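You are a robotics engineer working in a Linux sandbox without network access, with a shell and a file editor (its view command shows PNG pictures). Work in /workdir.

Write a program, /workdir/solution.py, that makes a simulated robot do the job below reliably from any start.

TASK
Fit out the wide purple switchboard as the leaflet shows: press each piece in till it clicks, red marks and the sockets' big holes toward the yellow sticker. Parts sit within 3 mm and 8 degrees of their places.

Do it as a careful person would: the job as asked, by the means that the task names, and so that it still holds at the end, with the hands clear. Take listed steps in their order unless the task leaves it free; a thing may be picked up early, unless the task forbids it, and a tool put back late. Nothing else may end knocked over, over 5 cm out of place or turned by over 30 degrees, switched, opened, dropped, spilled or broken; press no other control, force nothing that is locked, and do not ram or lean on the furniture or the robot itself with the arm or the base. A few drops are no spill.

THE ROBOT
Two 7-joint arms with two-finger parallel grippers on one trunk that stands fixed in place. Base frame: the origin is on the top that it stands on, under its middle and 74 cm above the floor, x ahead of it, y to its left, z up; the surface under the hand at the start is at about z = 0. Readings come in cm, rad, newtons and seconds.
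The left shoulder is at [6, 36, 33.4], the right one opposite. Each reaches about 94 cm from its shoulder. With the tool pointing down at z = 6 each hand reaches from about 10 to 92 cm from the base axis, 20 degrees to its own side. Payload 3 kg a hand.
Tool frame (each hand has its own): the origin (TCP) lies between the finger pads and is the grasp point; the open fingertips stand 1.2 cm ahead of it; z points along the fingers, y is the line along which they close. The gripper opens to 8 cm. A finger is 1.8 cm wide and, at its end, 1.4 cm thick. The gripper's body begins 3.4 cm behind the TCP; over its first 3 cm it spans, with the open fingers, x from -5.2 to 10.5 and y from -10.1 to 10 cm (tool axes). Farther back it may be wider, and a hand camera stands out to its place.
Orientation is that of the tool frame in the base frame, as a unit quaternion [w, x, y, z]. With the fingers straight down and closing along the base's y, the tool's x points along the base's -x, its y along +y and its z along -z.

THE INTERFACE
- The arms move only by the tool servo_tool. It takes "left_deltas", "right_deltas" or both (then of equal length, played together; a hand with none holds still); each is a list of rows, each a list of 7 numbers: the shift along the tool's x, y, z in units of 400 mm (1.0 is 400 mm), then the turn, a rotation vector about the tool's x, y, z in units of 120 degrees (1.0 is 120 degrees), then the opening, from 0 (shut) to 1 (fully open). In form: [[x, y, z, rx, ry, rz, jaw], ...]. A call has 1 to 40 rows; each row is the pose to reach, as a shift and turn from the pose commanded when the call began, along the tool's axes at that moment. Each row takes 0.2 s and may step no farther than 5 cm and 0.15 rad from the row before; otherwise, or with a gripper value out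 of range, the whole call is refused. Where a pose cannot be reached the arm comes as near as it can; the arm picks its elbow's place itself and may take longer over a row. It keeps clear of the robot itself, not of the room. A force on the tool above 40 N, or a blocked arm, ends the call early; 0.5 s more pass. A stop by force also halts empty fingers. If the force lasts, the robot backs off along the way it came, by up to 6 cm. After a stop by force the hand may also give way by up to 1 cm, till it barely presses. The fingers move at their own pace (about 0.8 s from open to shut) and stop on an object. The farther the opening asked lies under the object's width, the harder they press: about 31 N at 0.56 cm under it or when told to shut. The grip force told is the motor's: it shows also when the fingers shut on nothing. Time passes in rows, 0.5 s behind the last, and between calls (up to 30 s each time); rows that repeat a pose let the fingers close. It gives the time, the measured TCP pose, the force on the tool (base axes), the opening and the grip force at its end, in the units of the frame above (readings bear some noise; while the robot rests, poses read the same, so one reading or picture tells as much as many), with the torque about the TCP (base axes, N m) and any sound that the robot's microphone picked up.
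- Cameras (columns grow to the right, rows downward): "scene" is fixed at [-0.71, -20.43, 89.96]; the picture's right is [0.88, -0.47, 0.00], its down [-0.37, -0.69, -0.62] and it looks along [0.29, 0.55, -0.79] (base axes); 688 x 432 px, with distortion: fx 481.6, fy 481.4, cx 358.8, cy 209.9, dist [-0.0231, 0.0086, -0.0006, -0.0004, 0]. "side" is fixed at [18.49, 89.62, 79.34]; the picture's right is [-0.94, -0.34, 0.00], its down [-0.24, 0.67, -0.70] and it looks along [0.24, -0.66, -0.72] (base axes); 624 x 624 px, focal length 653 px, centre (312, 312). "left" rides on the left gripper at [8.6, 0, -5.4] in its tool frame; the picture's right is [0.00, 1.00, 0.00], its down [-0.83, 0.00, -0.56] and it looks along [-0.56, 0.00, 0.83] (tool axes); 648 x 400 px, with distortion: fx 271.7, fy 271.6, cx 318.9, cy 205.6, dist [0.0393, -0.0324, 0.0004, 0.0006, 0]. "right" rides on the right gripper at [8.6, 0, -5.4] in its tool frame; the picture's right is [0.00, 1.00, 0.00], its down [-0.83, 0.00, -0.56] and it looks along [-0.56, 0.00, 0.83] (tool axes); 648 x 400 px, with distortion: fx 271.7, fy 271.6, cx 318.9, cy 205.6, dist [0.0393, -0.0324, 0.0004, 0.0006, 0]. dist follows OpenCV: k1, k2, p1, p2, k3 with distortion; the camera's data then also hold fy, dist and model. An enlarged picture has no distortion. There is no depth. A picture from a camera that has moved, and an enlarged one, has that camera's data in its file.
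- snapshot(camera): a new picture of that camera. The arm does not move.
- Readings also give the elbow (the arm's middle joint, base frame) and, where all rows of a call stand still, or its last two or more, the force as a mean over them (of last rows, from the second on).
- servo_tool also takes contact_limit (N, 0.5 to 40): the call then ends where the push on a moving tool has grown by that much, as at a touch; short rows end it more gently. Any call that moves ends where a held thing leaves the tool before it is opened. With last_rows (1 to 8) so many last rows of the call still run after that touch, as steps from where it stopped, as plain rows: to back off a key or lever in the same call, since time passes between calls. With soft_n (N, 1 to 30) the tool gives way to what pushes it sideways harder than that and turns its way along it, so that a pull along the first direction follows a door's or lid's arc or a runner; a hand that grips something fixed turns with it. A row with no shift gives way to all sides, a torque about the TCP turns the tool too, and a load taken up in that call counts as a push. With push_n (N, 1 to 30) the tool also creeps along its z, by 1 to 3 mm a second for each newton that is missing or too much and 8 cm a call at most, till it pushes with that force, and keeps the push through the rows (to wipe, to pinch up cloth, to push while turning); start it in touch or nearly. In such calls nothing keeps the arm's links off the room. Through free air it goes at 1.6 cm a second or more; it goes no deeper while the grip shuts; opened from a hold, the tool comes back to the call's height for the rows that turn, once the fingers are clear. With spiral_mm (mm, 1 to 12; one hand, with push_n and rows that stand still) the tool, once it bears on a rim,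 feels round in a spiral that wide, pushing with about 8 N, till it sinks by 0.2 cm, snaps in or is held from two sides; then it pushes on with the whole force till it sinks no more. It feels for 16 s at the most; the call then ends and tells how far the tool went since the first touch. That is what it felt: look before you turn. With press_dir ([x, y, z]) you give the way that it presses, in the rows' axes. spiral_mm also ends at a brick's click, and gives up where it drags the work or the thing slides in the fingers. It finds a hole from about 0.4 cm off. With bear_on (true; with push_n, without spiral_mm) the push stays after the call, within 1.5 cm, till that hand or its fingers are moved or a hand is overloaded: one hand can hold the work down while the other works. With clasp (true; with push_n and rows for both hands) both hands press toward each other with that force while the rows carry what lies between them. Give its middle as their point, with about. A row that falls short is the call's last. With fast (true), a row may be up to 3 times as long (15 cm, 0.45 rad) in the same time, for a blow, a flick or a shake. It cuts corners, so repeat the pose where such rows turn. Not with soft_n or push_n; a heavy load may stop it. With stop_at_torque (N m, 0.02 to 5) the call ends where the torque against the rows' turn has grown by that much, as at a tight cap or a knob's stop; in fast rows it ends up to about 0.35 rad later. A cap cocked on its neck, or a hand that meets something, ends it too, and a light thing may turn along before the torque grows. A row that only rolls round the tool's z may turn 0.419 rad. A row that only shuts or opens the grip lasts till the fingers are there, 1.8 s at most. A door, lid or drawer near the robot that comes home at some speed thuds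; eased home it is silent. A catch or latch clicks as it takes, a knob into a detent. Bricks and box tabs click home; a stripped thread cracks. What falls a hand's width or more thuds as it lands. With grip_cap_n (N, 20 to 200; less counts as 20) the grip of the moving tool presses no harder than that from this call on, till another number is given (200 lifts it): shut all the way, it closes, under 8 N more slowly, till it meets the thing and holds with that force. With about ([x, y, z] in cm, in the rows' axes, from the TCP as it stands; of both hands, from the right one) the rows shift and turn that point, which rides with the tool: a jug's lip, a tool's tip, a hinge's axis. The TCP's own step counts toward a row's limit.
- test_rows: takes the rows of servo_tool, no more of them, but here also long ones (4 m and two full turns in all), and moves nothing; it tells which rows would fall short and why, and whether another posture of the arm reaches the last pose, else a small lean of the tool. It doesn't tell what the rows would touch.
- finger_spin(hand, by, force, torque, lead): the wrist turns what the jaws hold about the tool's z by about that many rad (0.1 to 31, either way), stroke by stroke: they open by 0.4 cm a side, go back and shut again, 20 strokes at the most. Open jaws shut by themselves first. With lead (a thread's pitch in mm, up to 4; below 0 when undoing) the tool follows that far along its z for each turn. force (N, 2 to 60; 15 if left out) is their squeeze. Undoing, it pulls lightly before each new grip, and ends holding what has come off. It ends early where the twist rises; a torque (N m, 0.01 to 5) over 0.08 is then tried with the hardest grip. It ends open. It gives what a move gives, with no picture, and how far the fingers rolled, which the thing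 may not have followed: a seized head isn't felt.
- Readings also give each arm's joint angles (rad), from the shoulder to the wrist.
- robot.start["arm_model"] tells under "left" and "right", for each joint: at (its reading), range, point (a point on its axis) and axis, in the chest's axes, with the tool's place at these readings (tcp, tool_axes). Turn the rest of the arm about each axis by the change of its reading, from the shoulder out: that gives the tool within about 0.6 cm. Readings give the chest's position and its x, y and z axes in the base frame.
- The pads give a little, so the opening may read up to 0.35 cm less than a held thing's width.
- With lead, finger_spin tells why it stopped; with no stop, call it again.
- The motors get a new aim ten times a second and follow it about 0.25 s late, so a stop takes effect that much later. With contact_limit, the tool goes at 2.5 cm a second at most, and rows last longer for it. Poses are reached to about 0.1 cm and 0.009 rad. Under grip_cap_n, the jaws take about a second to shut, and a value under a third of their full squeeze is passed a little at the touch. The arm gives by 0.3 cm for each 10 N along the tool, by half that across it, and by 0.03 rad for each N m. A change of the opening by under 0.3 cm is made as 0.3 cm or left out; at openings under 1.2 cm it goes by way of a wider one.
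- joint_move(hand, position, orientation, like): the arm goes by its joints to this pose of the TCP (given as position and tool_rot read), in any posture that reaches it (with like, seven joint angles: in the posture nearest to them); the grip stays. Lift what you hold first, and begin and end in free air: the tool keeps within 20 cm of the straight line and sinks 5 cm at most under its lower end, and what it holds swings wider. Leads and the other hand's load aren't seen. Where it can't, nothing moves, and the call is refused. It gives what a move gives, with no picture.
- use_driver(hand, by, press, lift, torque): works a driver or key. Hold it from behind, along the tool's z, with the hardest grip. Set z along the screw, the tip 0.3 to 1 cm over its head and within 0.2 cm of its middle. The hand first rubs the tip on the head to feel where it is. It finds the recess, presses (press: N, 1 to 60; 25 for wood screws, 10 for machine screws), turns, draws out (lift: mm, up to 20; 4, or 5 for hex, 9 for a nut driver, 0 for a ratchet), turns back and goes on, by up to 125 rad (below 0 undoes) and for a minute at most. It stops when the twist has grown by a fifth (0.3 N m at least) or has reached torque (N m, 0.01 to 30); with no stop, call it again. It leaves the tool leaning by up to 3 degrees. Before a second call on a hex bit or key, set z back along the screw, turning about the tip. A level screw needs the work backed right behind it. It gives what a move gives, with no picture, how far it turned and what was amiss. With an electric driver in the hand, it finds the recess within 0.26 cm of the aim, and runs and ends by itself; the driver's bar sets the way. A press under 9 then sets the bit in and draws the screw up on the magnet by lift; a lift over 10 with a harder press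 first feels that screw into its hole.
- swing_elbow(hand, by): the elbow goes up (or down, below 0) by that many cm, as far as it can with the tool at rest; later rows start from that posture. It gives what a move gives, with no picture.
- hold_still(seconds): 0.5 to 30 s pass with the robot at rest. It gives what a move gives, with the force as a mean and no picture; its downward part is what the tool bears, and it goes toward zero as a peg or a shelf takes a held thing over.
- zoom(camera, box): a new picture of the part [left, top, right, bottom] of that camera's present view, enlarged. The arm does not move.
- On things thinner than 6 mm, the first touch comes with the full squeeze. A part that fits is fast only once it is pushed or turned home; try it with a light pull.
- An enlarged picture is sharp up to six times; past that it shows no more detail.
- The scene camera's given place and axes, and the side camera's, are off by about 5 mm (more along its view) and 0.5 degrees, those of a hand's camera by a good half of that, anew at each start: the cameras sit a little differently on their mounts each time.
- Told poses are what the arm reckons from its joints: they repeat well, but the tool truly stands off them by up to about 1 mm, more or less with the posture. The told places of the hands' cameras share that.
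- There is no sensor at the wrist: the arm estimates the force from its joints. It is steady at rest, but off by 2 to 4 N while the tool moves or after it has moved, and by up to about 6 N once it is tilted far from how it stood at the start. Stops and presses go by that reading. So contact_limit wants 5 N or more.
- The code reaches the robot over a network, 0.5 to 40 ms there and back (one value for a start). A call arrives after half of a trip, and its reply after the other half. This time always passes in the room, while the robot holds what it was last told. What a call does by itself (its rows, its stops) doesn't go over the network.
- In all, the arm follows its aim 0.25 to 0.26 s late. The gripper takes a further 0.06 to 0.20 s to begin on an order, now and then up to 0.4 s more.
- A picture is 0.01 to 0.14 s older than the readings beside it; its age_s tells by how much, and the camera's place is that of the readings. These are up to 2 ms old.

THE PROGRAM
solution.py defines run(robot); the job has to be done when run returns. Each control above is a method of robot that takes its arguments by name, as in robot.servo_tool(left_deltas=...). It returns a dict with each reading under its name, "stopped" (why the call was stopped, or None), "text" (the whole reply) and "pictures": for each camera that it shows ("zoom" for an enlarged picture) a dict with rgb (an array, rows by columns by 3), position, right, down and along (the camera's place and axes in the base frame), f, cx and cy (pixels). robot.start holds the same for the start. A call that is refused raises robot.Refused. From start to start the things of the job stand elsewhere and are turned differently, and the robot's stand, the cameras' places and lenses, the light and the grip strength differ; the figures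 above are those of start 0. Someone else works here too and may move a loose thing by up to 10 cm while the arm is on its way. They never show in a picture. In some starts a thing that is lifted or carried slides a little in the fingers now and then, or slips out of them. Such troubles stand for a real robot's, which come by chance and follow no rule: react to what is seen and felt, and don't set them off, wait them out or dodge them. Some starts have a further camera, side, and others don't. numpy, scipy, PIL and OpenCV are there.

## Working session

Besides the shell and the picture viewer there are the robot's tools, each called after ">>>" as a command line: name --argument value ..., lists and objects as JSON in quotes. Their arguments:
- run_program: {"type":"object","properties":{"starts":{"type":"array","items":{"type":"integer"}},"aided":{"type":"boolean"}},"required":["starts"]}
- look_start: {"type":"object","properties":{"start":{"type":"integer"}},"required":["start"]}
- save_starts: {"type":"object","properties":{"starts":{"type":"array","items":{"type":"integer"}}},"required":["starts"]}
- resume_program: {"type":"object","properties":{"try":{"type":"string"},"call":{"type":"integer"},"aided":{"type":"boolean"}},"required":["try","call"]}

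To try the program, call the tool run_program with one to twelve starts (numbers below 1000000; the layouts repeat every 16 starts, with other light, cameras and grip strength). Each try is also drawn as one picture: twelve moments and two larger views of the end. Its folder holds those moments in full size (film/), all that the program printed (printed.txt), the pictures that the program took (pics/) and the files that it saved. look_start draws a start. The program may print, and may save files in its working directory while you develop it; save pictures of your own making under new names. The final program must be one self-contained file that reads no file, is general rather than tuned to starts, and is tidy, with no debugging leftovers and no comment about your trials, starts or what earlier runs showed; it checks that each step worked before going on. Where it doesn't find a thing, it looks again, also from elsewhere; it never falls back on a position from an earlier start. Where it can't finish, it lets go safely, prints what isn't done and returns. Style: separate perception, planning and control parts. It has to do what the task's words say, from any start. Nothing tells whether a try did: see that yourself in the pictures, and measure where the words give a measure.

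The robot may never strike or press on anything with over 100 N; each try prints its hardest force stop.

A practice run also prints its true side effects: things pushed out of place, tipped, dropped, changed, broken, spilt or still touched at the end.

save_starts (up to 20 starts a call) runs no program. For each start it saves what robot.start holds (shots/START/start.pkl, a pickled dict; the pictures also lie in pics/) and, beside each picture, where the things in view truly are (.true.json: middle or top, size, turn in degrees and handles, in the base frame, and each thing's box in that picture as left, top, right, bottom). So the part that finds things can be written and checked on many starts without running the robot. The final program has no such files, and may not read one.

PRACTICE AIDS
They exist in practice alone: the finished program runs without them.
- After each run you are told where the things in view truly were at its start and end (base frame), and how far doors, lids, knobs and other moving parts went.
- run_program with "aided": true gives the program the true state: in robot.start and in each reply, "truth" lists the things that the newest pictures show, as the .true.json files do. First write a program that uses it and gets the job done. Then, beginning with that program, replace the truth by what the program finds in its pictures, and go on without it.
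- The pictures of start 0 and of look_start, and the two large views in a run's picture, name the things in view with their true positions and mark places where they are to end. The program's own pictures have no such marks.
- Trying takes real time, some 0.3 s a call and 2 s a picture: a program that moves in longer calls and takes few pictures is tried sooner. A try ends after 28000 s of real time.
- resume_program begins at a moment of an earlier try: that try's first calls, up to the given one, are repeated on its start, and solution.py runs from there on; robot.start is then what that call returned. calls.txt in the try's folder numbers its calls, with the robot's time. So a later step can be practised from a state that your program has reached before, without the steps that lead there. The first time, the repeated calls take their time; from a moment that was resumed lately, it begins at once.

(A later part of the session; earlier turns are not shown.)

```bash
cd /workdir; ls; wc -l src/*.py; ls dev; cat src/a_geometry.py src/b_shapes.py
```

```text
dev
pics
runs
shots
show.py
solution.py
src
start0
  101 src/a_geometry.py
  251 src/b_shapes.py
  187 src/c_vision.py
   24 src/e_world.py
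   94 src/f_reach.py
  305 src/g_plan.py
  962 total
base.py
cal.py
geo1.py
k1.py
k2.py
k3.py
kin.py
lib.py
mont.py
mount0.pkl
mount1.pkl
plan16.sh
t1.py
t2.py
t3.py
t4.py
t5.py
t6.py
t7.py
t8.py
t9.py
truth.py
xbase.py
"""Fits out the wide purple switchboard in the order of its leaflet.

The file has five parts: geometry, the shapes of the things, perception, planning and control.
Lengths are in cm, angles in rad, and poses are 4 x 4 matrices in the base frame unless named otherwise.
"""
import functools
import itertools
from dataclasses import dataclass, field, replace

import cv2
import numpy as np
from scipy.ndimage import gaussian_filter1d
from scipy.spatial.distance import cdist
from scipy.spatial.transform import Rotation

# ======================================================================================================
# Geometry
# ======================================================================================================

X, Y, Z = np.eye(3)
DEG = np.pi / 180


def rot(axis, angle):
    """Rotation matrices about coordinate axis 0, 1 or 2; angle may be an array."""
    angle = np.asarray(angle, float)
    i, j = (axis + 1) % 3, (axis + 2) % 3
    matrix = np.zeros(angle.shape + (3, 3))
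    matrix[..., axis, axis] = 1
    matrix[..., i, i] = matrix[..., j, j] = np.cos(angle)
    matrix[..., j, i] = np.sin(angle)
    matrix[..., i, j] = -np.sin(angle)
    return matrix


def pose(point=(0, 0, 0), turn=np.eye(3)):
    matrix = np.eye(4)
    matrix[:3, :3], matrix[:3, 3] = turn, point
    return matrix


def level(point, yaw):
    return pose(point, rot(2, yaw))


def raised(frame, height):
    return pose(Z * height) @ frame


def inverse(frame):
    return pose(-frame[:3, :3].T @ frame[:3, 3], frame[:3, :3].T)


def carry(frame, points):
    return np.asarray(points) @ frame[:3, :3].T + frame[:3, 3]


def unit(vectors):
    return vectors / np.maximum(np.linalg.norm(vectors, axis=-1, keepdims=True), 1e-12)


def rotvec(turn):
    return Rotation.from_matrix(turn).as_rotvec()


def turned(vector):
    return Rotation.from_rotvec(vector).as_matrix()


def yaw_of(frame):
    return np.arctan2(frame[1, 0] - frame[0, 1], frame[0, 0] + frame[1, 1])


def tilt_of(frame):
    return np.arccos(np.clip(frame[2, 2], -1, 1))


def apart(a, b):
    """Distance and angle between two poses."""
    return np.linalg.norm(a[:3, 3] - b[:3, 3]), np.linalg.norm(rotvec(a[:3, :3].T @ b[:3, :3]))


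def between(a, b, share):
    """The pose that far along the straight way from a to b."""
    return pose(a[:3, 3] + share * (b[:3, 3] - a[:3, 3]), a[:3, :3] @ turned(share * rotvec(a[:3, :3].T @ b[:3, :3])))


def span(reach, step):
    """Evenly spaced values from -reach to reach, with zero among them."""
    count = int(round(reach / step))
    return np.arange(-count, count + 1) * step


def grid(*axes):
    return np.stack(np.meshgrid(*axes, indexing="ij"), -1).reshape(-1, len(axes)).astype(float)


def downward(yaw, pitch=0.0):
    """Tool orientation with the fingers down; a positive pitch lifts the hand's camera."""
    return rot(2, yaw) @ rot(1, pitch) @ np.diag([-1.0, 1.0, -1.0])


# ======================================================================================================
# The shapes of the things
# ======================================================================================================

# A tint weighs red, green and blue so that a surface scores higher than what usually lies around it.
PALE = np.array([-0.2, 1.0, -0.1])
DARK = np.array([-0.3, -0.4, -0.3])
RED = np.array([1.0, -1.0, 0.0])
BLUE = np.array([-1.0, 0.0, 1.0])
PURPLE = np.array([0.3, -1.0, 0.8])
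YELLOW = np.array([0.5, 0.5, -1.0])


class Shape:
    """A rigid thing as boxes, which hide and block, and as samples along the edges that a picture shows."""

    def __init__(self):
        self.boxes = np.zeros((0, 2, 3))
        self.edges = np.zeros((0, 19))

    def edge(self, point, along, faces, tint, radius=0.0, printed=False, weight=1.0):
        """One sample: faces are the normals of the two faces that meet there, radius is their rounding."""
        row = np.r_[point, along, faces[0], faces[1], tint, radius, printed, weight, len(self.boxes)]
        self.edges = np.vstack([self.edges, row])

    def line(self, start, end, faces, tint, step=0.25, **kind):
        start, end = np.asarray(start, float), np.asarray(end, float)
        count = max(2, int(np.linalg.norm(end - start) / step))
        for share in (np.arange(count) + 0.5) / count:
            self.edge(start + share * (end - start), unit(end - start), faces, tint, **kind)
        return self

    def solid(self, centre, size):
        self.boxes = np.concatenate([self.boxes, [[centre, np.divide(size, 2)]]])
        return self

    def add(self, other, shift):
        edges = other.edges.copy()
        edges[:, :3] += shift
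        edges[:, -1] += len(self.boxes)
        self.edges = np.vstack([self.edges, edges])
        self.boxes = np.concatenate([self.boxes, other.boxes + [shift, (0, 0, 0)]])
        return self

    def box(self, size, bottom, top, tint, radius=0.1, **kind):
        centre = Z * (bottom + top) / 2
        core = np.array([size[0], size[1], top - bottom]) / 2 - radius
        for axis, s, t in itertools.product(range(3), (-1, 1), (-1, 1)):
            along, one, other = np.roll(np.eye(3), -axis, axis=0)
            middle = centre + core * (s * one + t * other)
            if core[axis] > 0.25:
                reach = (core[axis] - 0.05) * along
                self.line(middle - reach, middle + reach, (s * one, t * other), tint, radius=radius, **kind)
        return self.solid(centre, (size[0], size[1], top - bottom))

    def cylinder(self, radius, bottom, top, tint, rounding):
        for angle in np.arange(0, 2 * np.pi, 0.18 / radius):
            out, along = rot(2, angle).T[:2]
            self.edge((radius - rounding) * out + (top - rounding) * Z, along, (out, Z), tint, rounding)
            if bottom == 0:
                self.edge(radius * out, along, (out, -Z), tint)
        for s, t in itertools.product((-1, 1), (-1, 1)):
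            self.line(Z * (bottom + 0.1), Z * (top - 0.25), (s * X, t * Y), tint, step=0.15, radius=radius)
        return self.solid(Z * (bottom + top) / 2, (1.7 * radius, 1.7 * radius, top - bottom))

    def rectangle(self, centre, size, tint, hole=False, **kind):
        """A mark of this tint on a top face, or a hole in a face of this tint."""
        half = np.array([size[0], size[1], 0]) / 2
        for out in (X, Y, -X, -Y):
            along = np.cross(Z, out)
            middle, reach = centre + half * out, 0.85 * half * along
            self.line(middle - reach, middle + reach, (-out if hole else out, Z), tint, printed=not hole, **kind)
        return self

    def bore(self, centre, radius):
        for angle in np.arange(8) * np.pi / 4:
            out, along = rot(2, angle).T[:2]
            self.edge(centre + radius * out, along, (out, Z), DARK, printed=True, weight=0.5)
        return self


PLATE = 0.35
NARROW, SQUARE = (2.7, 5.8), (5.6, 5.4)


def plated(size, top, body_tint=PALE):
    body = (2.2, 3.6) if size == NARROW else (3.8, 3.8)
    return Shape().box(body, 0, top - PLATE, body_tint).box(size, top - PLATE, top, PALE)


def socket_shape():
    shape = plated(SQUARE, 1.6).bore(np.array([0, 1.14, 1.6]), 0.28)
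    for side, (x, y, radius) in itertools.product((-1, 1), ((0.86, -0.33, 0.22), (0.9, -1.18, 0.2), (2.37, 0, 0.18))):
        shape.bore(np.array([side * x, y, 1.6]), radius)
    return shape


def regulator_shape():
    shape = plated(SQUARE, 2.75, DARK).rectangle(np.array([0, 2.09, 2.76]), (0.84, 0.84), RED, step=0.15)
    return shape.cylinder(0.3, 2.75, 3.95, YELLOW, 0.1)


def holder_shape():
    return plated(NARROW, 1.7).rectangle(Z * 1.7, (1.27, 2.67), PALE, hole=True)


def switch_shape():
    shape = plated(NARROW, 1.7).bore(np.array([0, 2.4, 1.7]), 0.195).bore(np.array([0, -2.4, 1.7]), 0.195)
    notched = (shape.edges[:, 2] < 0.2) & (abs(shape.edges[:, 4]) > 0.5) & (abs(abs(shape.edges[:, 1]) - 0.85) < 0.5)
    shape.edges = shape.edges[~notched]
    shape.rectangle(np.array([0, 1.04, 2.1]), (1.22, 0.46), RED, step=0.15)
    return shape.solid(Z * 1.9, (1.55, 2.7, 0.4))


def neon_shape():
    return plated(NARROW, 1.7).box((1.9, 3.8), 1.7, 2.2, RED, 0.2)


def knob_shape():
    shape = Shape().cylinder(1.3, 0, 1.8, DARK, 0.15)
    return shape.rectangle(np.array([0, 0.66, 1.81]), (0.4, 1.16), RED, step=0.1)


def fuse_shape():
    return Shape().box((1.2, 2.6), 0, 1.3, YELLOW, 0.05, weight=0.5).box((1.8, 3.6), 1.3, 2.7, BLUE, 0.2)


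@dataclass(eq=False)
class Kind:
    """A kind of part. Its frame has the origin under its middle and y toward its mark."""
    name: str
    shape: Shape
    size: tuple        # of the face that the fingers hold
    top: float         # height of that face
    sink: float        # how far the part goes into its place
    marked: bool       # whether it has a right way round
    straddle: float    # opening of the fingers that press it home
    crown: float       # height of what they press on
    grip: float        # height of the point that is held

    def bounds(self, frame, margin=0.0):
        x, y = np.divide(self.size, 2) + margin
        return carry(frame, grid((-x, x), (-y, y), (0, self.crown)))


SOCKET = Kind("socket", socket_shape(), SQUARE, 1.6, 1.25, True, 1.6, 1.6, 1.42)
REGULATOR = Kind("regulator", regulator_shape(), SQUARE, 2.75, 2.4, True, 2.0, 2.75, 2.57)
HOLDER = Kind("fuse holder", holder_shape(), NARROW, 1.7, 1.35, False, 2.6, 1.7, 1.52)
SWITCH = Kind("switch", switch_shape(), NARROW, 1.7, 1.35, True, 3.4, 1.7, 1.52)
BLANK = Kind("blank", plated(NARROW, 1.7), NARROW, 1.7, 1.35, False, 1.6, 1.7, 1.52)
NEON = Kind("neon indicator", neon_shape(), NARROW, 1.7, 1.35, False, 0, 2.2, 1.52)
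KNOB = Kind("knob", knob_shape(), (2.6, 2.6), 1.8, 1.1, True, 0, 1.8, 1.35)
FUSE = Kind("fuse", fuse_shape(), (1.8, 3.6), 2.7, 1.3, False, 0, 2.7, 2.25)

# The board's frame has its origin in the middle of its top and y toward the sticker.
BOARD_SIZE = (28.0, 16.0, 5.0)
STICKER = np.array([0, 7.07, 0.0])


@dataclass(eq=False)
class Place:
    """Where a part belongs: the middle of its underside, in the board's frame."""
    kind: Kind
    point: tuple
    on: Kind = None    # the part that takes it, if not the board itself


LEAFLET_STEPS = [
    [Place(SOCKET, (-5.1, 3, -1.25)), Place(SOCKET, (1.8, 3, -1.25))],
    [Place(REGULATOR, (9.1, 3, -2.4)), Place(HOLDER, (-10.8, 3, -1.35))],
    [Place(SWITCH, (3.6 * i, -4, -1.35)) for i in range(-2, 3)],
    [Place(BLANK, (10.8, -4, -1.35)), Place(NEON, (-10.8, -4, -1.35))],
    [Place(KNOB, (9.1, 3, 0.45), REGULATOR), Place(FUSE, (-10.8, 3, -0.95), HOLDER)],
]
PLACES = [place for step in LEAFLET_STEPS for place in step]


def board_shape():
    shape = Shape().rectangle(STICKER, (6.02, 1.12), YELLOW, step=0.4)
    for place in PLACES:
        if place.on is None:
            size = (2.27, 3.67) if place.kind.size == NARROW else (3.87, 3.87)
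            shape.rectangle(np.array([place.point[0], place.point[1], 0]), size, PURPLE, hole=True, step=0.3)
    for out in (X, Y, -X, -Y):
        half, along = np.divide(BOARD_SIZE, 2), np.cross(Z, out)
        shape.line(half * out - (half - 1) * along, half * out + (half - 1) * along, (out, Z), PURPLE, step=0.6)
    return shape.solid(-Z * BOARD_SIZE[2] / 2, BOARD_SIZE)


BOARD = board_shape()


@functools.cache
def assembly(places):
    """The board with these places filled."""
    shape = Shape().add(BOARD, (0, 0, 0))
    for place in places:
        shape.add(place.kind.shape, place.point)
    return shape

# The leaflet leans back; its frame has the origin in the middle of its foot line and y up the sheet.
LEAFLET_SIZE, LEAFLET_SLOPE = (42.0, 32.8), 54 * DEG
LEAFLET = Shape().rectangle(Y * LEAFLET_SIZE[1] / 2, LEAFLET_SIZE, PALE, step=0.8)
LEAFLET.solid((0, LEAFLET_SIZE[1] / 2, -10), (*LEAFLET_SIZE, 20))

# The hand, in the tool's frame.
TIP, FULL_OPENING = 1.3, 8.0
CAMERA = pose((8.62, 0, -5.42), rot(1, -34.23 * DEG) @ rot(2, np.pi / 2))


def pad_shape(opening):
    """Those edges of the fingers' black pads that the hand's camera sees."""
    shape, half, back, front = Shape(), 0.837, -0.508, 1.055
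    for side in (-1, 1):
        seam, heel, near, far = side * (opening / 2 + np.array([0.973, 0.827, 0.25, 0.65]))
        shape.line((half, seam, -0.4), (half, seam, 0.7), (side * Y, X), DARK, step=0.06, printed=True)
        shape.line((-0.7, heel, back), (0.7, heel, back), (side * Y, -Z), DARK, step=0.1, printed=True)
        shape.line((half, near, front), (half, far, front), (Z, X), DARK, step=0.04, printed=True)
        shape.line((-half, near, back), (-half, far, back), (-X, -Z), DARK, step=0.04, printed=True)
    return shape


def finger_boxes(opening):
    """Each finger as three boxes that grow thicker toward the hand."""
    rows = [(0.35, 1.8, 0.2, 1.5, 1.9), (-1.05, 2.0, 0.8, 1.95, 0.9), (-2.45, 2.1, 0.9, 2.5, 1.9)]
    return np.array([[(0, side * (opening + inner + outer) / 2, z), (width / 2, (outer - inner) / 2, length / 2)]
                     for side in (-1, 1) for z, width, inner, outer, length in rows])


HAND_BOXES = (Shape().solid((0, 0, -5), (4.2, 20.4, 3.2)).solid((0, 0, -8.6), (6.4, 20.8, 4.4))
              .solid((8.8, 0, -6.9), (3.6, 3.4, 4.4)).solid((5, 0, -9.5), (8, 3.6, 3))
              .solid((-3.9, 0, -5.9), (2.7, 3.4, 4.2)).boxes)

# The arm stretched upward from its shoulder: the three spans between its joints, and balls that cover its links
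# (link, x, y, z, radius). Link 0 is the foot.
UPPER_ARM, FOREARM, WRIST = np.array([[8.25, 0, 31.6], [-8.25, 0, 38.4], [-8.8, 0, 20.7]])
ARM_BALLS = np.array([
    (0, 0, 0, -30, 7.8), (0, 0, 0, -23, 6.8), (0, -8, 0, -29, 8.5),
    (1, 0, -8, 0, 5.8), (1, 0, -3, 0, 5.8), (1, 0, -2, -7, 5.8), (1, 0, 0, -12, 5.8), (1, 0, 0, -17, 5.8),
    (2, 0, 3, 0, 5.8), (2, 0, 8, 0, 5.8), (2, 0, 2, 7, 5.8), (2, 0, 0, 12, 5.8), (2, 0, 0, 17, 5.8),
    (3, 0, 0, 21.6, 5.8), (3, 2, 1, 26, 5.5), (3, 8.2, 6, 31.6, 6.3), (3, 8.2, 2, 31.6, 6.3),
    (4, 8.2, -2, 31.6, 6.3), (4, 8.2, -6, 31.6, 6.3), (4, 0, 0, 41.1, 5.8), (4, 2, -1, 37, 5.5),
    (5, 0, 0, 47, 5.8), (5, 0, 4.5, 52, 5), (5, 0, 8, 57, 3.7), (5, 0, 9, 62, 3.7), (5, 0, 5, 70, 5.6), (5, 0, 8, 70, 5.2),
    (6, 0, 0, 70, 5.5), (6, -8.8, 0, 66, 5.2), (6, -8.8, 0, 71, 5), (7, -8.8, 0, 77, 4.8)])

# What stands fixed round the work: the top, the camera's mast, and the sides of the cell.
FIXTURES = (Shape().solid((0, 0, -10), (400, 400, 20)).solid((0, 0, 2), (9, 9, 4)).solid((0, 0, 6), (5, 5, 6))
            .solid((-2.5, 0, 9.7), (19, 5.5, 2)).solid((-4.5, 0, 25), (11, 5, 30)).solid((-12, 0, 70), (16, 5, 60))
            .solid((-15, -10, 92), (36, 28, 10)).solid((0, -110, 50), (400, 100, 200))
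            .solid((0, 145, 50), (400, 100, 200)).solid((-80, 0, 50), (100, 400, 200)).boxes)
```

```bash
cd /workdir; cat src/c_vision.py src/e_world.py src/f_reach.py
```

```text
# ======================================================================================================
# Perception: fitting a shape's edges to pictures
# ======================================================================================================

class View:
    """A picture and the camera that took it; mount corrects the told camera pose in its own frame."""

    def __init__(self, picture, mount=np.eye(4)):
        self.rgb = picture["rgb"].astype(np.float32)
        self.size = np.array(self.rgb.shape[1::-1])
        left, _, right = np.linalg.svd(np.array([picture["right"], picture["down"], picture["along"]]).T)
        self.told = pose(picture["position"], left @ right)
        self.focal = np.array([picture["f"], picture.get("fy", picture["f"])], float)
        self.middle = np.array([picture["cx"], picture["cy"]]) - 0.5
        self.lens = picture.get("dist")
        self.remount(mount)

    def remount(self, mount):
        self.frame = self.told @ mount
        self.eye = self.frame[:3, 3]

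    def depth(self, points):
        return (points - self.eye) @ self.frame[:3, 2]

    def project(self, points):
        local = (points - self.eye) @ self.frame[:3, :3]
        flat = local[..., :2] / np.maximum(local[..., 2:], 1e-3)
        if self.lens is not None:
            k1, k2, p1, p2, k3 = self.lens
            x, y = flat[..., 0], flat[..., 1]
            r = np.minimum(x * x + y * y, 2.5)
            bend = np.stack([2 * p1 * x * y + p2 * (r + 2 * x * x), p1 * (r + 2 * y * y) + 2 * p2 * x * y], -1)
            flat = flat * (1 + r * (k1 + r * (k2 + r * k3)))[..., None] + bend
        return flat * self.focal + self.middle

    def shows(self, points, border=3):
        pixels = self.project(points)
        return ((pixels >= border) & (pixels <= self.size - 1 - border)).all(-1) & (self.depth(points) > 1)

    def at(self, pixels, image=None):
        """Interpolated values at pixels of shape (rows, columns, 2)."""
        image = self.rgb if image is None else image
        return cv2.remap(image, pixels.astype(np.float32), None, cv2.INTER_LINEAR, borderMode=cv2.BORDER_REPLICATE)

    def colour(self, points):
        return self.at(self.project(np.atleast_2d(points))[None])[0]

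    def slopes(self, blur):
        """Colour gradients along columns and rows, scaled to the relative step of a sharp edge."""
        smooth = cv2.GaussianBlur(self.rgb, (0, 0), blur)
        scale = 2.5 * np.hypot(blur, 0.8) / (smooth.mean(2, keepdims=True) + 20)
        return [cv2.Sobel(smooth, cv2.CV_32F, *order, scale=1 / 8) * scale for order in ((1, 0), (0, 1))]


def hidden(points, eye, frame, boxes, grow):
    """Which of the points lie behind which of the boxes that ride on frame, as seen from eye."""
    back = inverse(frame)
    start, rays = carry(back, eye), carry(back, points) - carry(back, eye)
    rays = np.where(abs(rays) < 1e-9, 1e-9, rays)[:, None]
    ends = [(boxes[:, 0] + side * (boxes[:, 1] + grow) - start) / rays for side in (-1, 1)]
    enter, leave = np.minimum(*ends).max(-1), np.maximum(*ends).min(-1)
    return (enter < leave) & (enter < 1) & (leave > 0)


class Outline:
    """The samples of a shape's edges that one view can see, in the shape's frame."""

    def __init__(self, shape, frame, view, screens=()):
        eye = carry(inverse(frame), view.eye)
        point, along, one, other, tint = (shape.edges[:, 3 * i:3 * i + 3] for i in range(5))
        radius, printed, weight, owner = shape.edges[:, 15:].T
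        out = unit(np.cross(along, point - eye))
        out *= np.where((out * np.where(printed[:, None], one, one + other)).sum(1) < 0, -1, 1)[:, None]
        point = point + radius[:, None] * out
        rim = ((out * one).sum(1) >= 0) & ((out * other).sum(1) >= 0)
        keep = np.where(printed, ((eye - point) * other).sum(1) > 0, rim)
        if len(shape.boxes):
            behind = hidden(point, eye, np.eye(4), shape.boxes, -0.06)
            keep &= ~(behind & (owner[:, None] != np.arange(len(shape.boxes)))).any(1)
        for screen_frame, boxes in screens:
            keep &= ~hidden(carry(frame, point), view.eye, screen_frame, boxes, 0.08).any(1)
        self.view, self.all = view, weight[keep].sum()
        keep &= view.shows(carry(frame, point))
        self.points, self.tint, self.weight = point[keep], tint[keep], weight[keep]
        world = carry(frame, self.points)
        self.pixels = view.project(world)
        self.tangent = unit(view.project(carry(frame, self.points + 0.01 * along[keep])) - self.pixels)
        outward = view.project(carry(frame, self.points + 0.01 * out[keep])) - self.pixels
        self.normal = self.tangent[:, ::-1] * (1, -1)
        self.normal *= np.sign((self.normal * outward).sum(1))[:, None]
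        self.scale = view.focal[0] / view.depth(world)

    def strength(self, step):
        """0 to 1 for colour steps (samples on the last axis but one) taken outward across the edge."""
        size = np.linalg.norm(step, axis=-1)
        return size / (size + 0.15) * np.where((step * self.tint).sum(-1) < 0, 1, 0.35)

    def measure(self, reach):
        """Offsets in pixels to the likeliest edge within reach (cm) of each sample, and their strengths."""
        width = np.maximum(reach * self.scale, 1.5)
        steps = span(np.ceil(width.max()) + 3, 0.5)
        lines = self.pixels + steps[:, None, None] * self.normal
        profile = np.mean([self.view.at(lines + side * self.tangent) for side in range(-2, 3)], axis=0)
        slope = gaussian_filter1d(profile, 1.6, axis=0, order=1) * 2
        size = np.linalg.norm(slope, axis=-1)
        strength = self.strength(slope * 3 / (profile.mean(-1, keepdims=True) + 20))
        peaks = (size >= np.roll(size, 1, 0)) & (size > np.roll(size, -1, 0)) & (abs(steps[:, None]) <= width)
        best = (peaks * strength ** 2 * np.exp(-0.5 * (steps[:, None] / width) ** 2)).argmax(0)
        index = np.arange(len(best))
        before, here, after = size[best - 1, index], size[best, index], size[(best + 1) % len(steps), index]
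        offset = steps[best] + 0.25 * (before - after) / np.minimum(before - 2 * here + after, -1e-6)
        found = peaks[best, index]
        return offset * found, strength[best, index] * found


@dataclass
class Fit:
    frame: np.ndarray
    support: float      # share of the visible edges that the pictures confirm
    seen: float         # number of samples that they confirm
    spread: np.ndarray  # covariance of shift and turn


def displaced(frame, change, axes):
    """The frame shifted by change[:3] and turned about its origin by change[3:], both along axes."""
    return pose(frame[:3, 3] + axes @ change[:3], turned(axes @ change[3:]) @ frame[:3, :3])


def refine(shape, frame, views, doubt, reaches, screens=(), axes=np.eye(3), prior=None):
    """Draws the shape onto the edges near it. doubt is how far shift and turn may leave the prior."""
    prior = frame if prior is None else prior
    stiffness = np.diag(1 / np.square(doubt))
    fit = Fit(frame, 0.0, 0.0, np.linalg.inv(stiffness))
    for reach in reaches:
        outlines = [outline for outline in (Outline(shape, frame, view, screens) for view in views)
                    if len(outline.points)]
        if not outlines:
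            return fit
        rows, offsets, strengths, weights, scales = [], [], [], [], []
        for outline in outlines:
            nudged = [outline.view.project(carry(displaced(frame, 1e-4 * e, axes), outline.points)) for e in np.eye(6)]
            rows.append(((np.array(nudged) - outline.pixels) * outline.normal).sum(-1).T / 1e-4)
            offset, strength = outline.measure(reach)
            offsets.append(offset), strengths.append(strength)
            weights.append(outline.weight), scales.append(outline.scale)
        rows, offset, strength, weight, scale = map(np.concatenate, (rows, offsets, strengths, weights, scales))
        noise = np.hypot(0.3, 0.008 * scale)
        drift = np.r_[axes.T @ (frame[:3, 3] - prior[:3, 3]), axes.T @ rotvec(frame[:3, :3] @ prior[:3, :3].T)]
        change = np.zeros(6)
        for share in (1, 0.5, 0.3, 0.2, 0.2):
            miss = offset - rows @ change
            trust = weight * strength ** 2 / (1 + (miss / np.maximum(share * reach * scale, noise)) ** 2) ** 2
            normal = rows.T * (0.25 * trust / noise ** 2)
            spread = np.linalg.inv(normal @ rows + stiffness)
            change = spread @ (normal @ offset - stiffness @ drift)
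        frame = displaced(frame, change, axes)
        agrees = weight * np.clip(2 * strength - 0.3, 0, 1) * (abs(offset - rows @ change) < np.hypot(0.9, 0.025 * scale))
        fit = Fit(frame, agrees.sum() / weight.sum(), agrees.sum(), spread)
    return fit


def sweep(shape, frames, shifts, views, step, screens=(), keep=4):
    """The best few of the poses made by moving each of the frames by each of the shifts, step apart."""
    slopes = [view.slopes(np.clip(0.5 * step * view.focal[0] / max(view.depth(frames[0][:3, 3]), 5), 1, 8))
              for view in views]
    ranked = []
    for frame in frames:
        total, count = np.zeros(len(shifts)), 1e-6
        for view, (by_column, by_row) in zip(views, slopes):
            outline = Outline(shape, frame, view, screens)
            if len(outline.points):
                pixels = view.project(carry(frame, outline.points) + shifts[:, None])
                du, dv = view.at(pixels, by_column), view.at(pixels, by_row)
                across = du * outline.normal[:, :1] + dv * outline.normal[:, 1:]
                aligned = (across ** 2).sum(-1) / ((du ** 2 + dv ** 2).sum(-1) + 1e-9)
                inside = ((pixels >= 0) & (pixels < view.size)).all(-1)
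                total += (outline.strength(across) * aligned ** 2 * inside) @ outline.weight
                count += outline.weight.sum()
        ranked += [(total[i] / max(count, 15), pose(shifts[i]) @ frame) for i in np.argsort(-total)[:3 * keep]]
    best = []
    for _, frame in sorted(ranked, key=lambda entry: -entry[0]):
        gaps = [apart(frame, other) for other in best]
        if len(best) < keep and all(distance > 2.1 * step or angle > 12 * DEG for distance, angle in gaps):
            best.append(frame)
    return best



@dataclass(eq=False)
class Part:
    kind: Kind
    frame: np.ndarray
    score: float = 1.0


@dataclass
class World:
    """What the program knows of the room."""
    board: np.ndarray = None
    leaflets: list = field(default_factory=list)
    loose: list = field(default_factory=list)
    fitted: list = field(default_factory=list)
    clutter: np.ndarray = field(default_factory=lambda: np.zeros((0, 3)))

    def large_things(self):
        things = [(leaflet, LEAFLET.boxes) for leaflet in self.leaflets]
        return things + ([(self.board, assembly(tuple(self.fitted)).boxes)] if self.board is not None else [])

    def small_things(self, without=()):
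        return [(part.frame, part.kind.shape.boxes) for part in self.loose if part not in without]


# ======================================================================================================
# Planning: postures and the room that they need
# ======================================================================================================

class Solids:
    """Boxes in the base frame, from pairs of a frame (or many frames) and the boxes that ride on it."""

    def __init__(self, things):
        turns, centres, halves = [], [], []
        for frames, boxes in things:
            frames = np.reshape(frames, (-1, 4, 4))
            turns.append(np.repeat(frames[:, :3, :3], len(boxes), axis=0))
            centres.append((boxes[:, 0] @ frames[:, :3, :3].transpose(0, 2, 1) + frames[:, None, :3, 3]).reshape(-1, 3))
            halves.append(np.tile(boxes[:, 1], (len(frames), 1)))
        self.turns, self.centres, self.halves = map(np.concatenate, (turns, centres, halves))

    def distances(self, points):
        """From each point to each box; below zero inside it."""
        local = (points @ self.turns.transpose(1, 0, 2).reshape(3, -1)).reshape(*points.shape[:-1], -1, 3)
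        beyond = abs(local - np.einsum("mi,mij->mj", self.centres, self.turns)) - self.halves
        return np.linalg.norm(np.maximum(beyond, 0), axis=-1) + np.minimum(beyond.max(-1), 0)

    def gap(self, other, limit=4.0):
        """The least room between these boxes and the other's, by separating axes; limit at the most."""
        mine, theirs = np.nonzero(other.distances(self.centres) < np.linalg.norm(self.halves, axis=1)[:, None] + limit)
        if not len(mine):
            return limit
        a, b = self.turns[mine].transpose(0, 2, 1), other.turns[theirs].transpose(0, 2, 1)
        axes = unit(np.concatenate([a, b, np.cross(a[:, :, None], b[:, None]).reshape(-1, 9, 3)], axis=1))
        room = abs(axes @ (self.centres[mine] - other.centres[theirs])[..., None])
        for sides, halves in ((a, self.halves[mine]), (b, other.halves[theirs])):
            room -= abs(axes @ sides.transpose(0, 2, 1)) @ halves[..., None]
        room[np.linalg.norm(axes, axis=-1) < 0.5] = -np.inf
        return min(limit, room.max(1).min())


class Chain:
    """The kinematics of one arm. A posture is a row of seven joint angles."""

    def __init__(self, start, name):
        model = start["arm_model"][name]
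        self.shoulder = np.array(start["chest position"]) + np.array(model["point"][1]) @ np.array(start["chest axes"])
        self.low, self.high = np.array(model["range"]).T
        self.signs = np.where(np.arange(7) % 2, 1, np.sign(model["axis"][0][2]))
        self.link = ARM_BALLS[:, 0].astype(int)

    def forward(self, postures):
        """The tool's poses and the centres of the arm's balls."""
        angles = np.atleast_2d(postures) * self.signs
        turns = [rot(2, np.zeros(len(angles)))]
        for joint in range(7):
            turns.append(turns[-1] @ rot(1 if joint % 2 else 2, angles[:, joint]))
        elbow = turns[3] @ UPPER_ARM
        wrist = elbow + turns[4] @ FOREARM
        tool = wrist + turns[6] @ WRIST
        origins = [0 * elbow] * 4 + [elbow - turns[4] @ UPPER_ARM, wrist - turns[5] @ (UPPER_ARM + FOREARM),
                                     wrist - turns[6] @ (UPPER_ARM + FOREARM),
                                     tool - turns[7] @ (UPPER_ARM + FOREARM + WRIST)]
        balls = np.einsum("knij,kj->nki", np.array(turns)[self.link], ARM_BALLS[:, 1:4])
        tools = np.tile(np.eye(4), (len(angles), 1, 1))
        tools[:, :3, :3], tools[:, :3, 3] = turns[7], tool + self.shoulder
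        return tools, balls + np.array(origins)[self.link].transpose(1, 0, 2) + self.shoulder

    def postures(self, tool):
        """Postures that reach the pose, over the last joint's range in four branches; NaN where there is none."""
        q7 = np.linspace(self.low[6], self.high[6], 145) * self.signs[6]
        sixth = tool[:3, :3] @ rot(2, -q7)
        wrist = tool[:3, 3] - sixth @ WRIST - self.shoulder
        upper, fore = np.linalg.norm(UPPER_ARM), np.linalg.norm(FOREARM)
        found = []
        with np.errstate(invalid="ignore"):
            bend = np.arccos(((wrist ** 2).sum(1) - upper ** 2 - fore ** 2) / (2 * upper * fore))
            q4 = np.arctan2(*UPPER_ARM[::2]) - np.arctan2(*FOREARM[::2]) + bend
            in_fourth, in_sixth = rot(1, -q4) @ UPPER_ARM + FOREARM, np.einsum("nji,nj->ni", sixth, wrist)
            swing = np.arccos(in_fourth[:, 2] / np.hypot(in_sixth[:, 0], in_sixth[:, 2]))
            for wrist_side, shoulder_side in itertools.product((1, -1), (1, -1)):
                q6 = (wrist_side * swing - np.arctan2(in_sixth[:, 0], in_sixth[:, 2]) + 1.8) % (2 * np.pi) - 1.8
                in_fifth = np.einsum("nij,nj->ni", rot(1, q6), in_sixth) * np.sign(in_fourth[:, :1])
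                q5 = -np.arctan2(in_fifth[:, 1], in_fifth[:, 0])
                third = shoulder_side * sixth @ rot(1, -q6) @ rot(2, -q5) @ rot(1, -q4)
                q1, q3 = np.arctan2(third[:, 1, 2], third[:, 0, 2]), np.arctan2(third[:, 2, 1], -third[:, 2, 0])
                q2 = shoulder_side * np.arccos(np.clip(shoulder_side * third[:, 2, 2], -1, 1))
                found.append(np.stack([q1, q2, q3, q4, q5, q6, q7], 1) * self.signs)
        return np.concatenate(found)

    def slack(self, postures):
        """How far the postures keep from the joints' limits."""
        return np.nan_to_num(np.minimum(postures - self.low, self.high - postures).min(-1), nan=-1)

    def folded_up(self, twist):
        """A posture high above the work, pointing ahead; twist turns the shoulder's housings."""
        return np.array([twist, 0, -twist, 0.9, 0, 2.2, 0]) * self.signs
```

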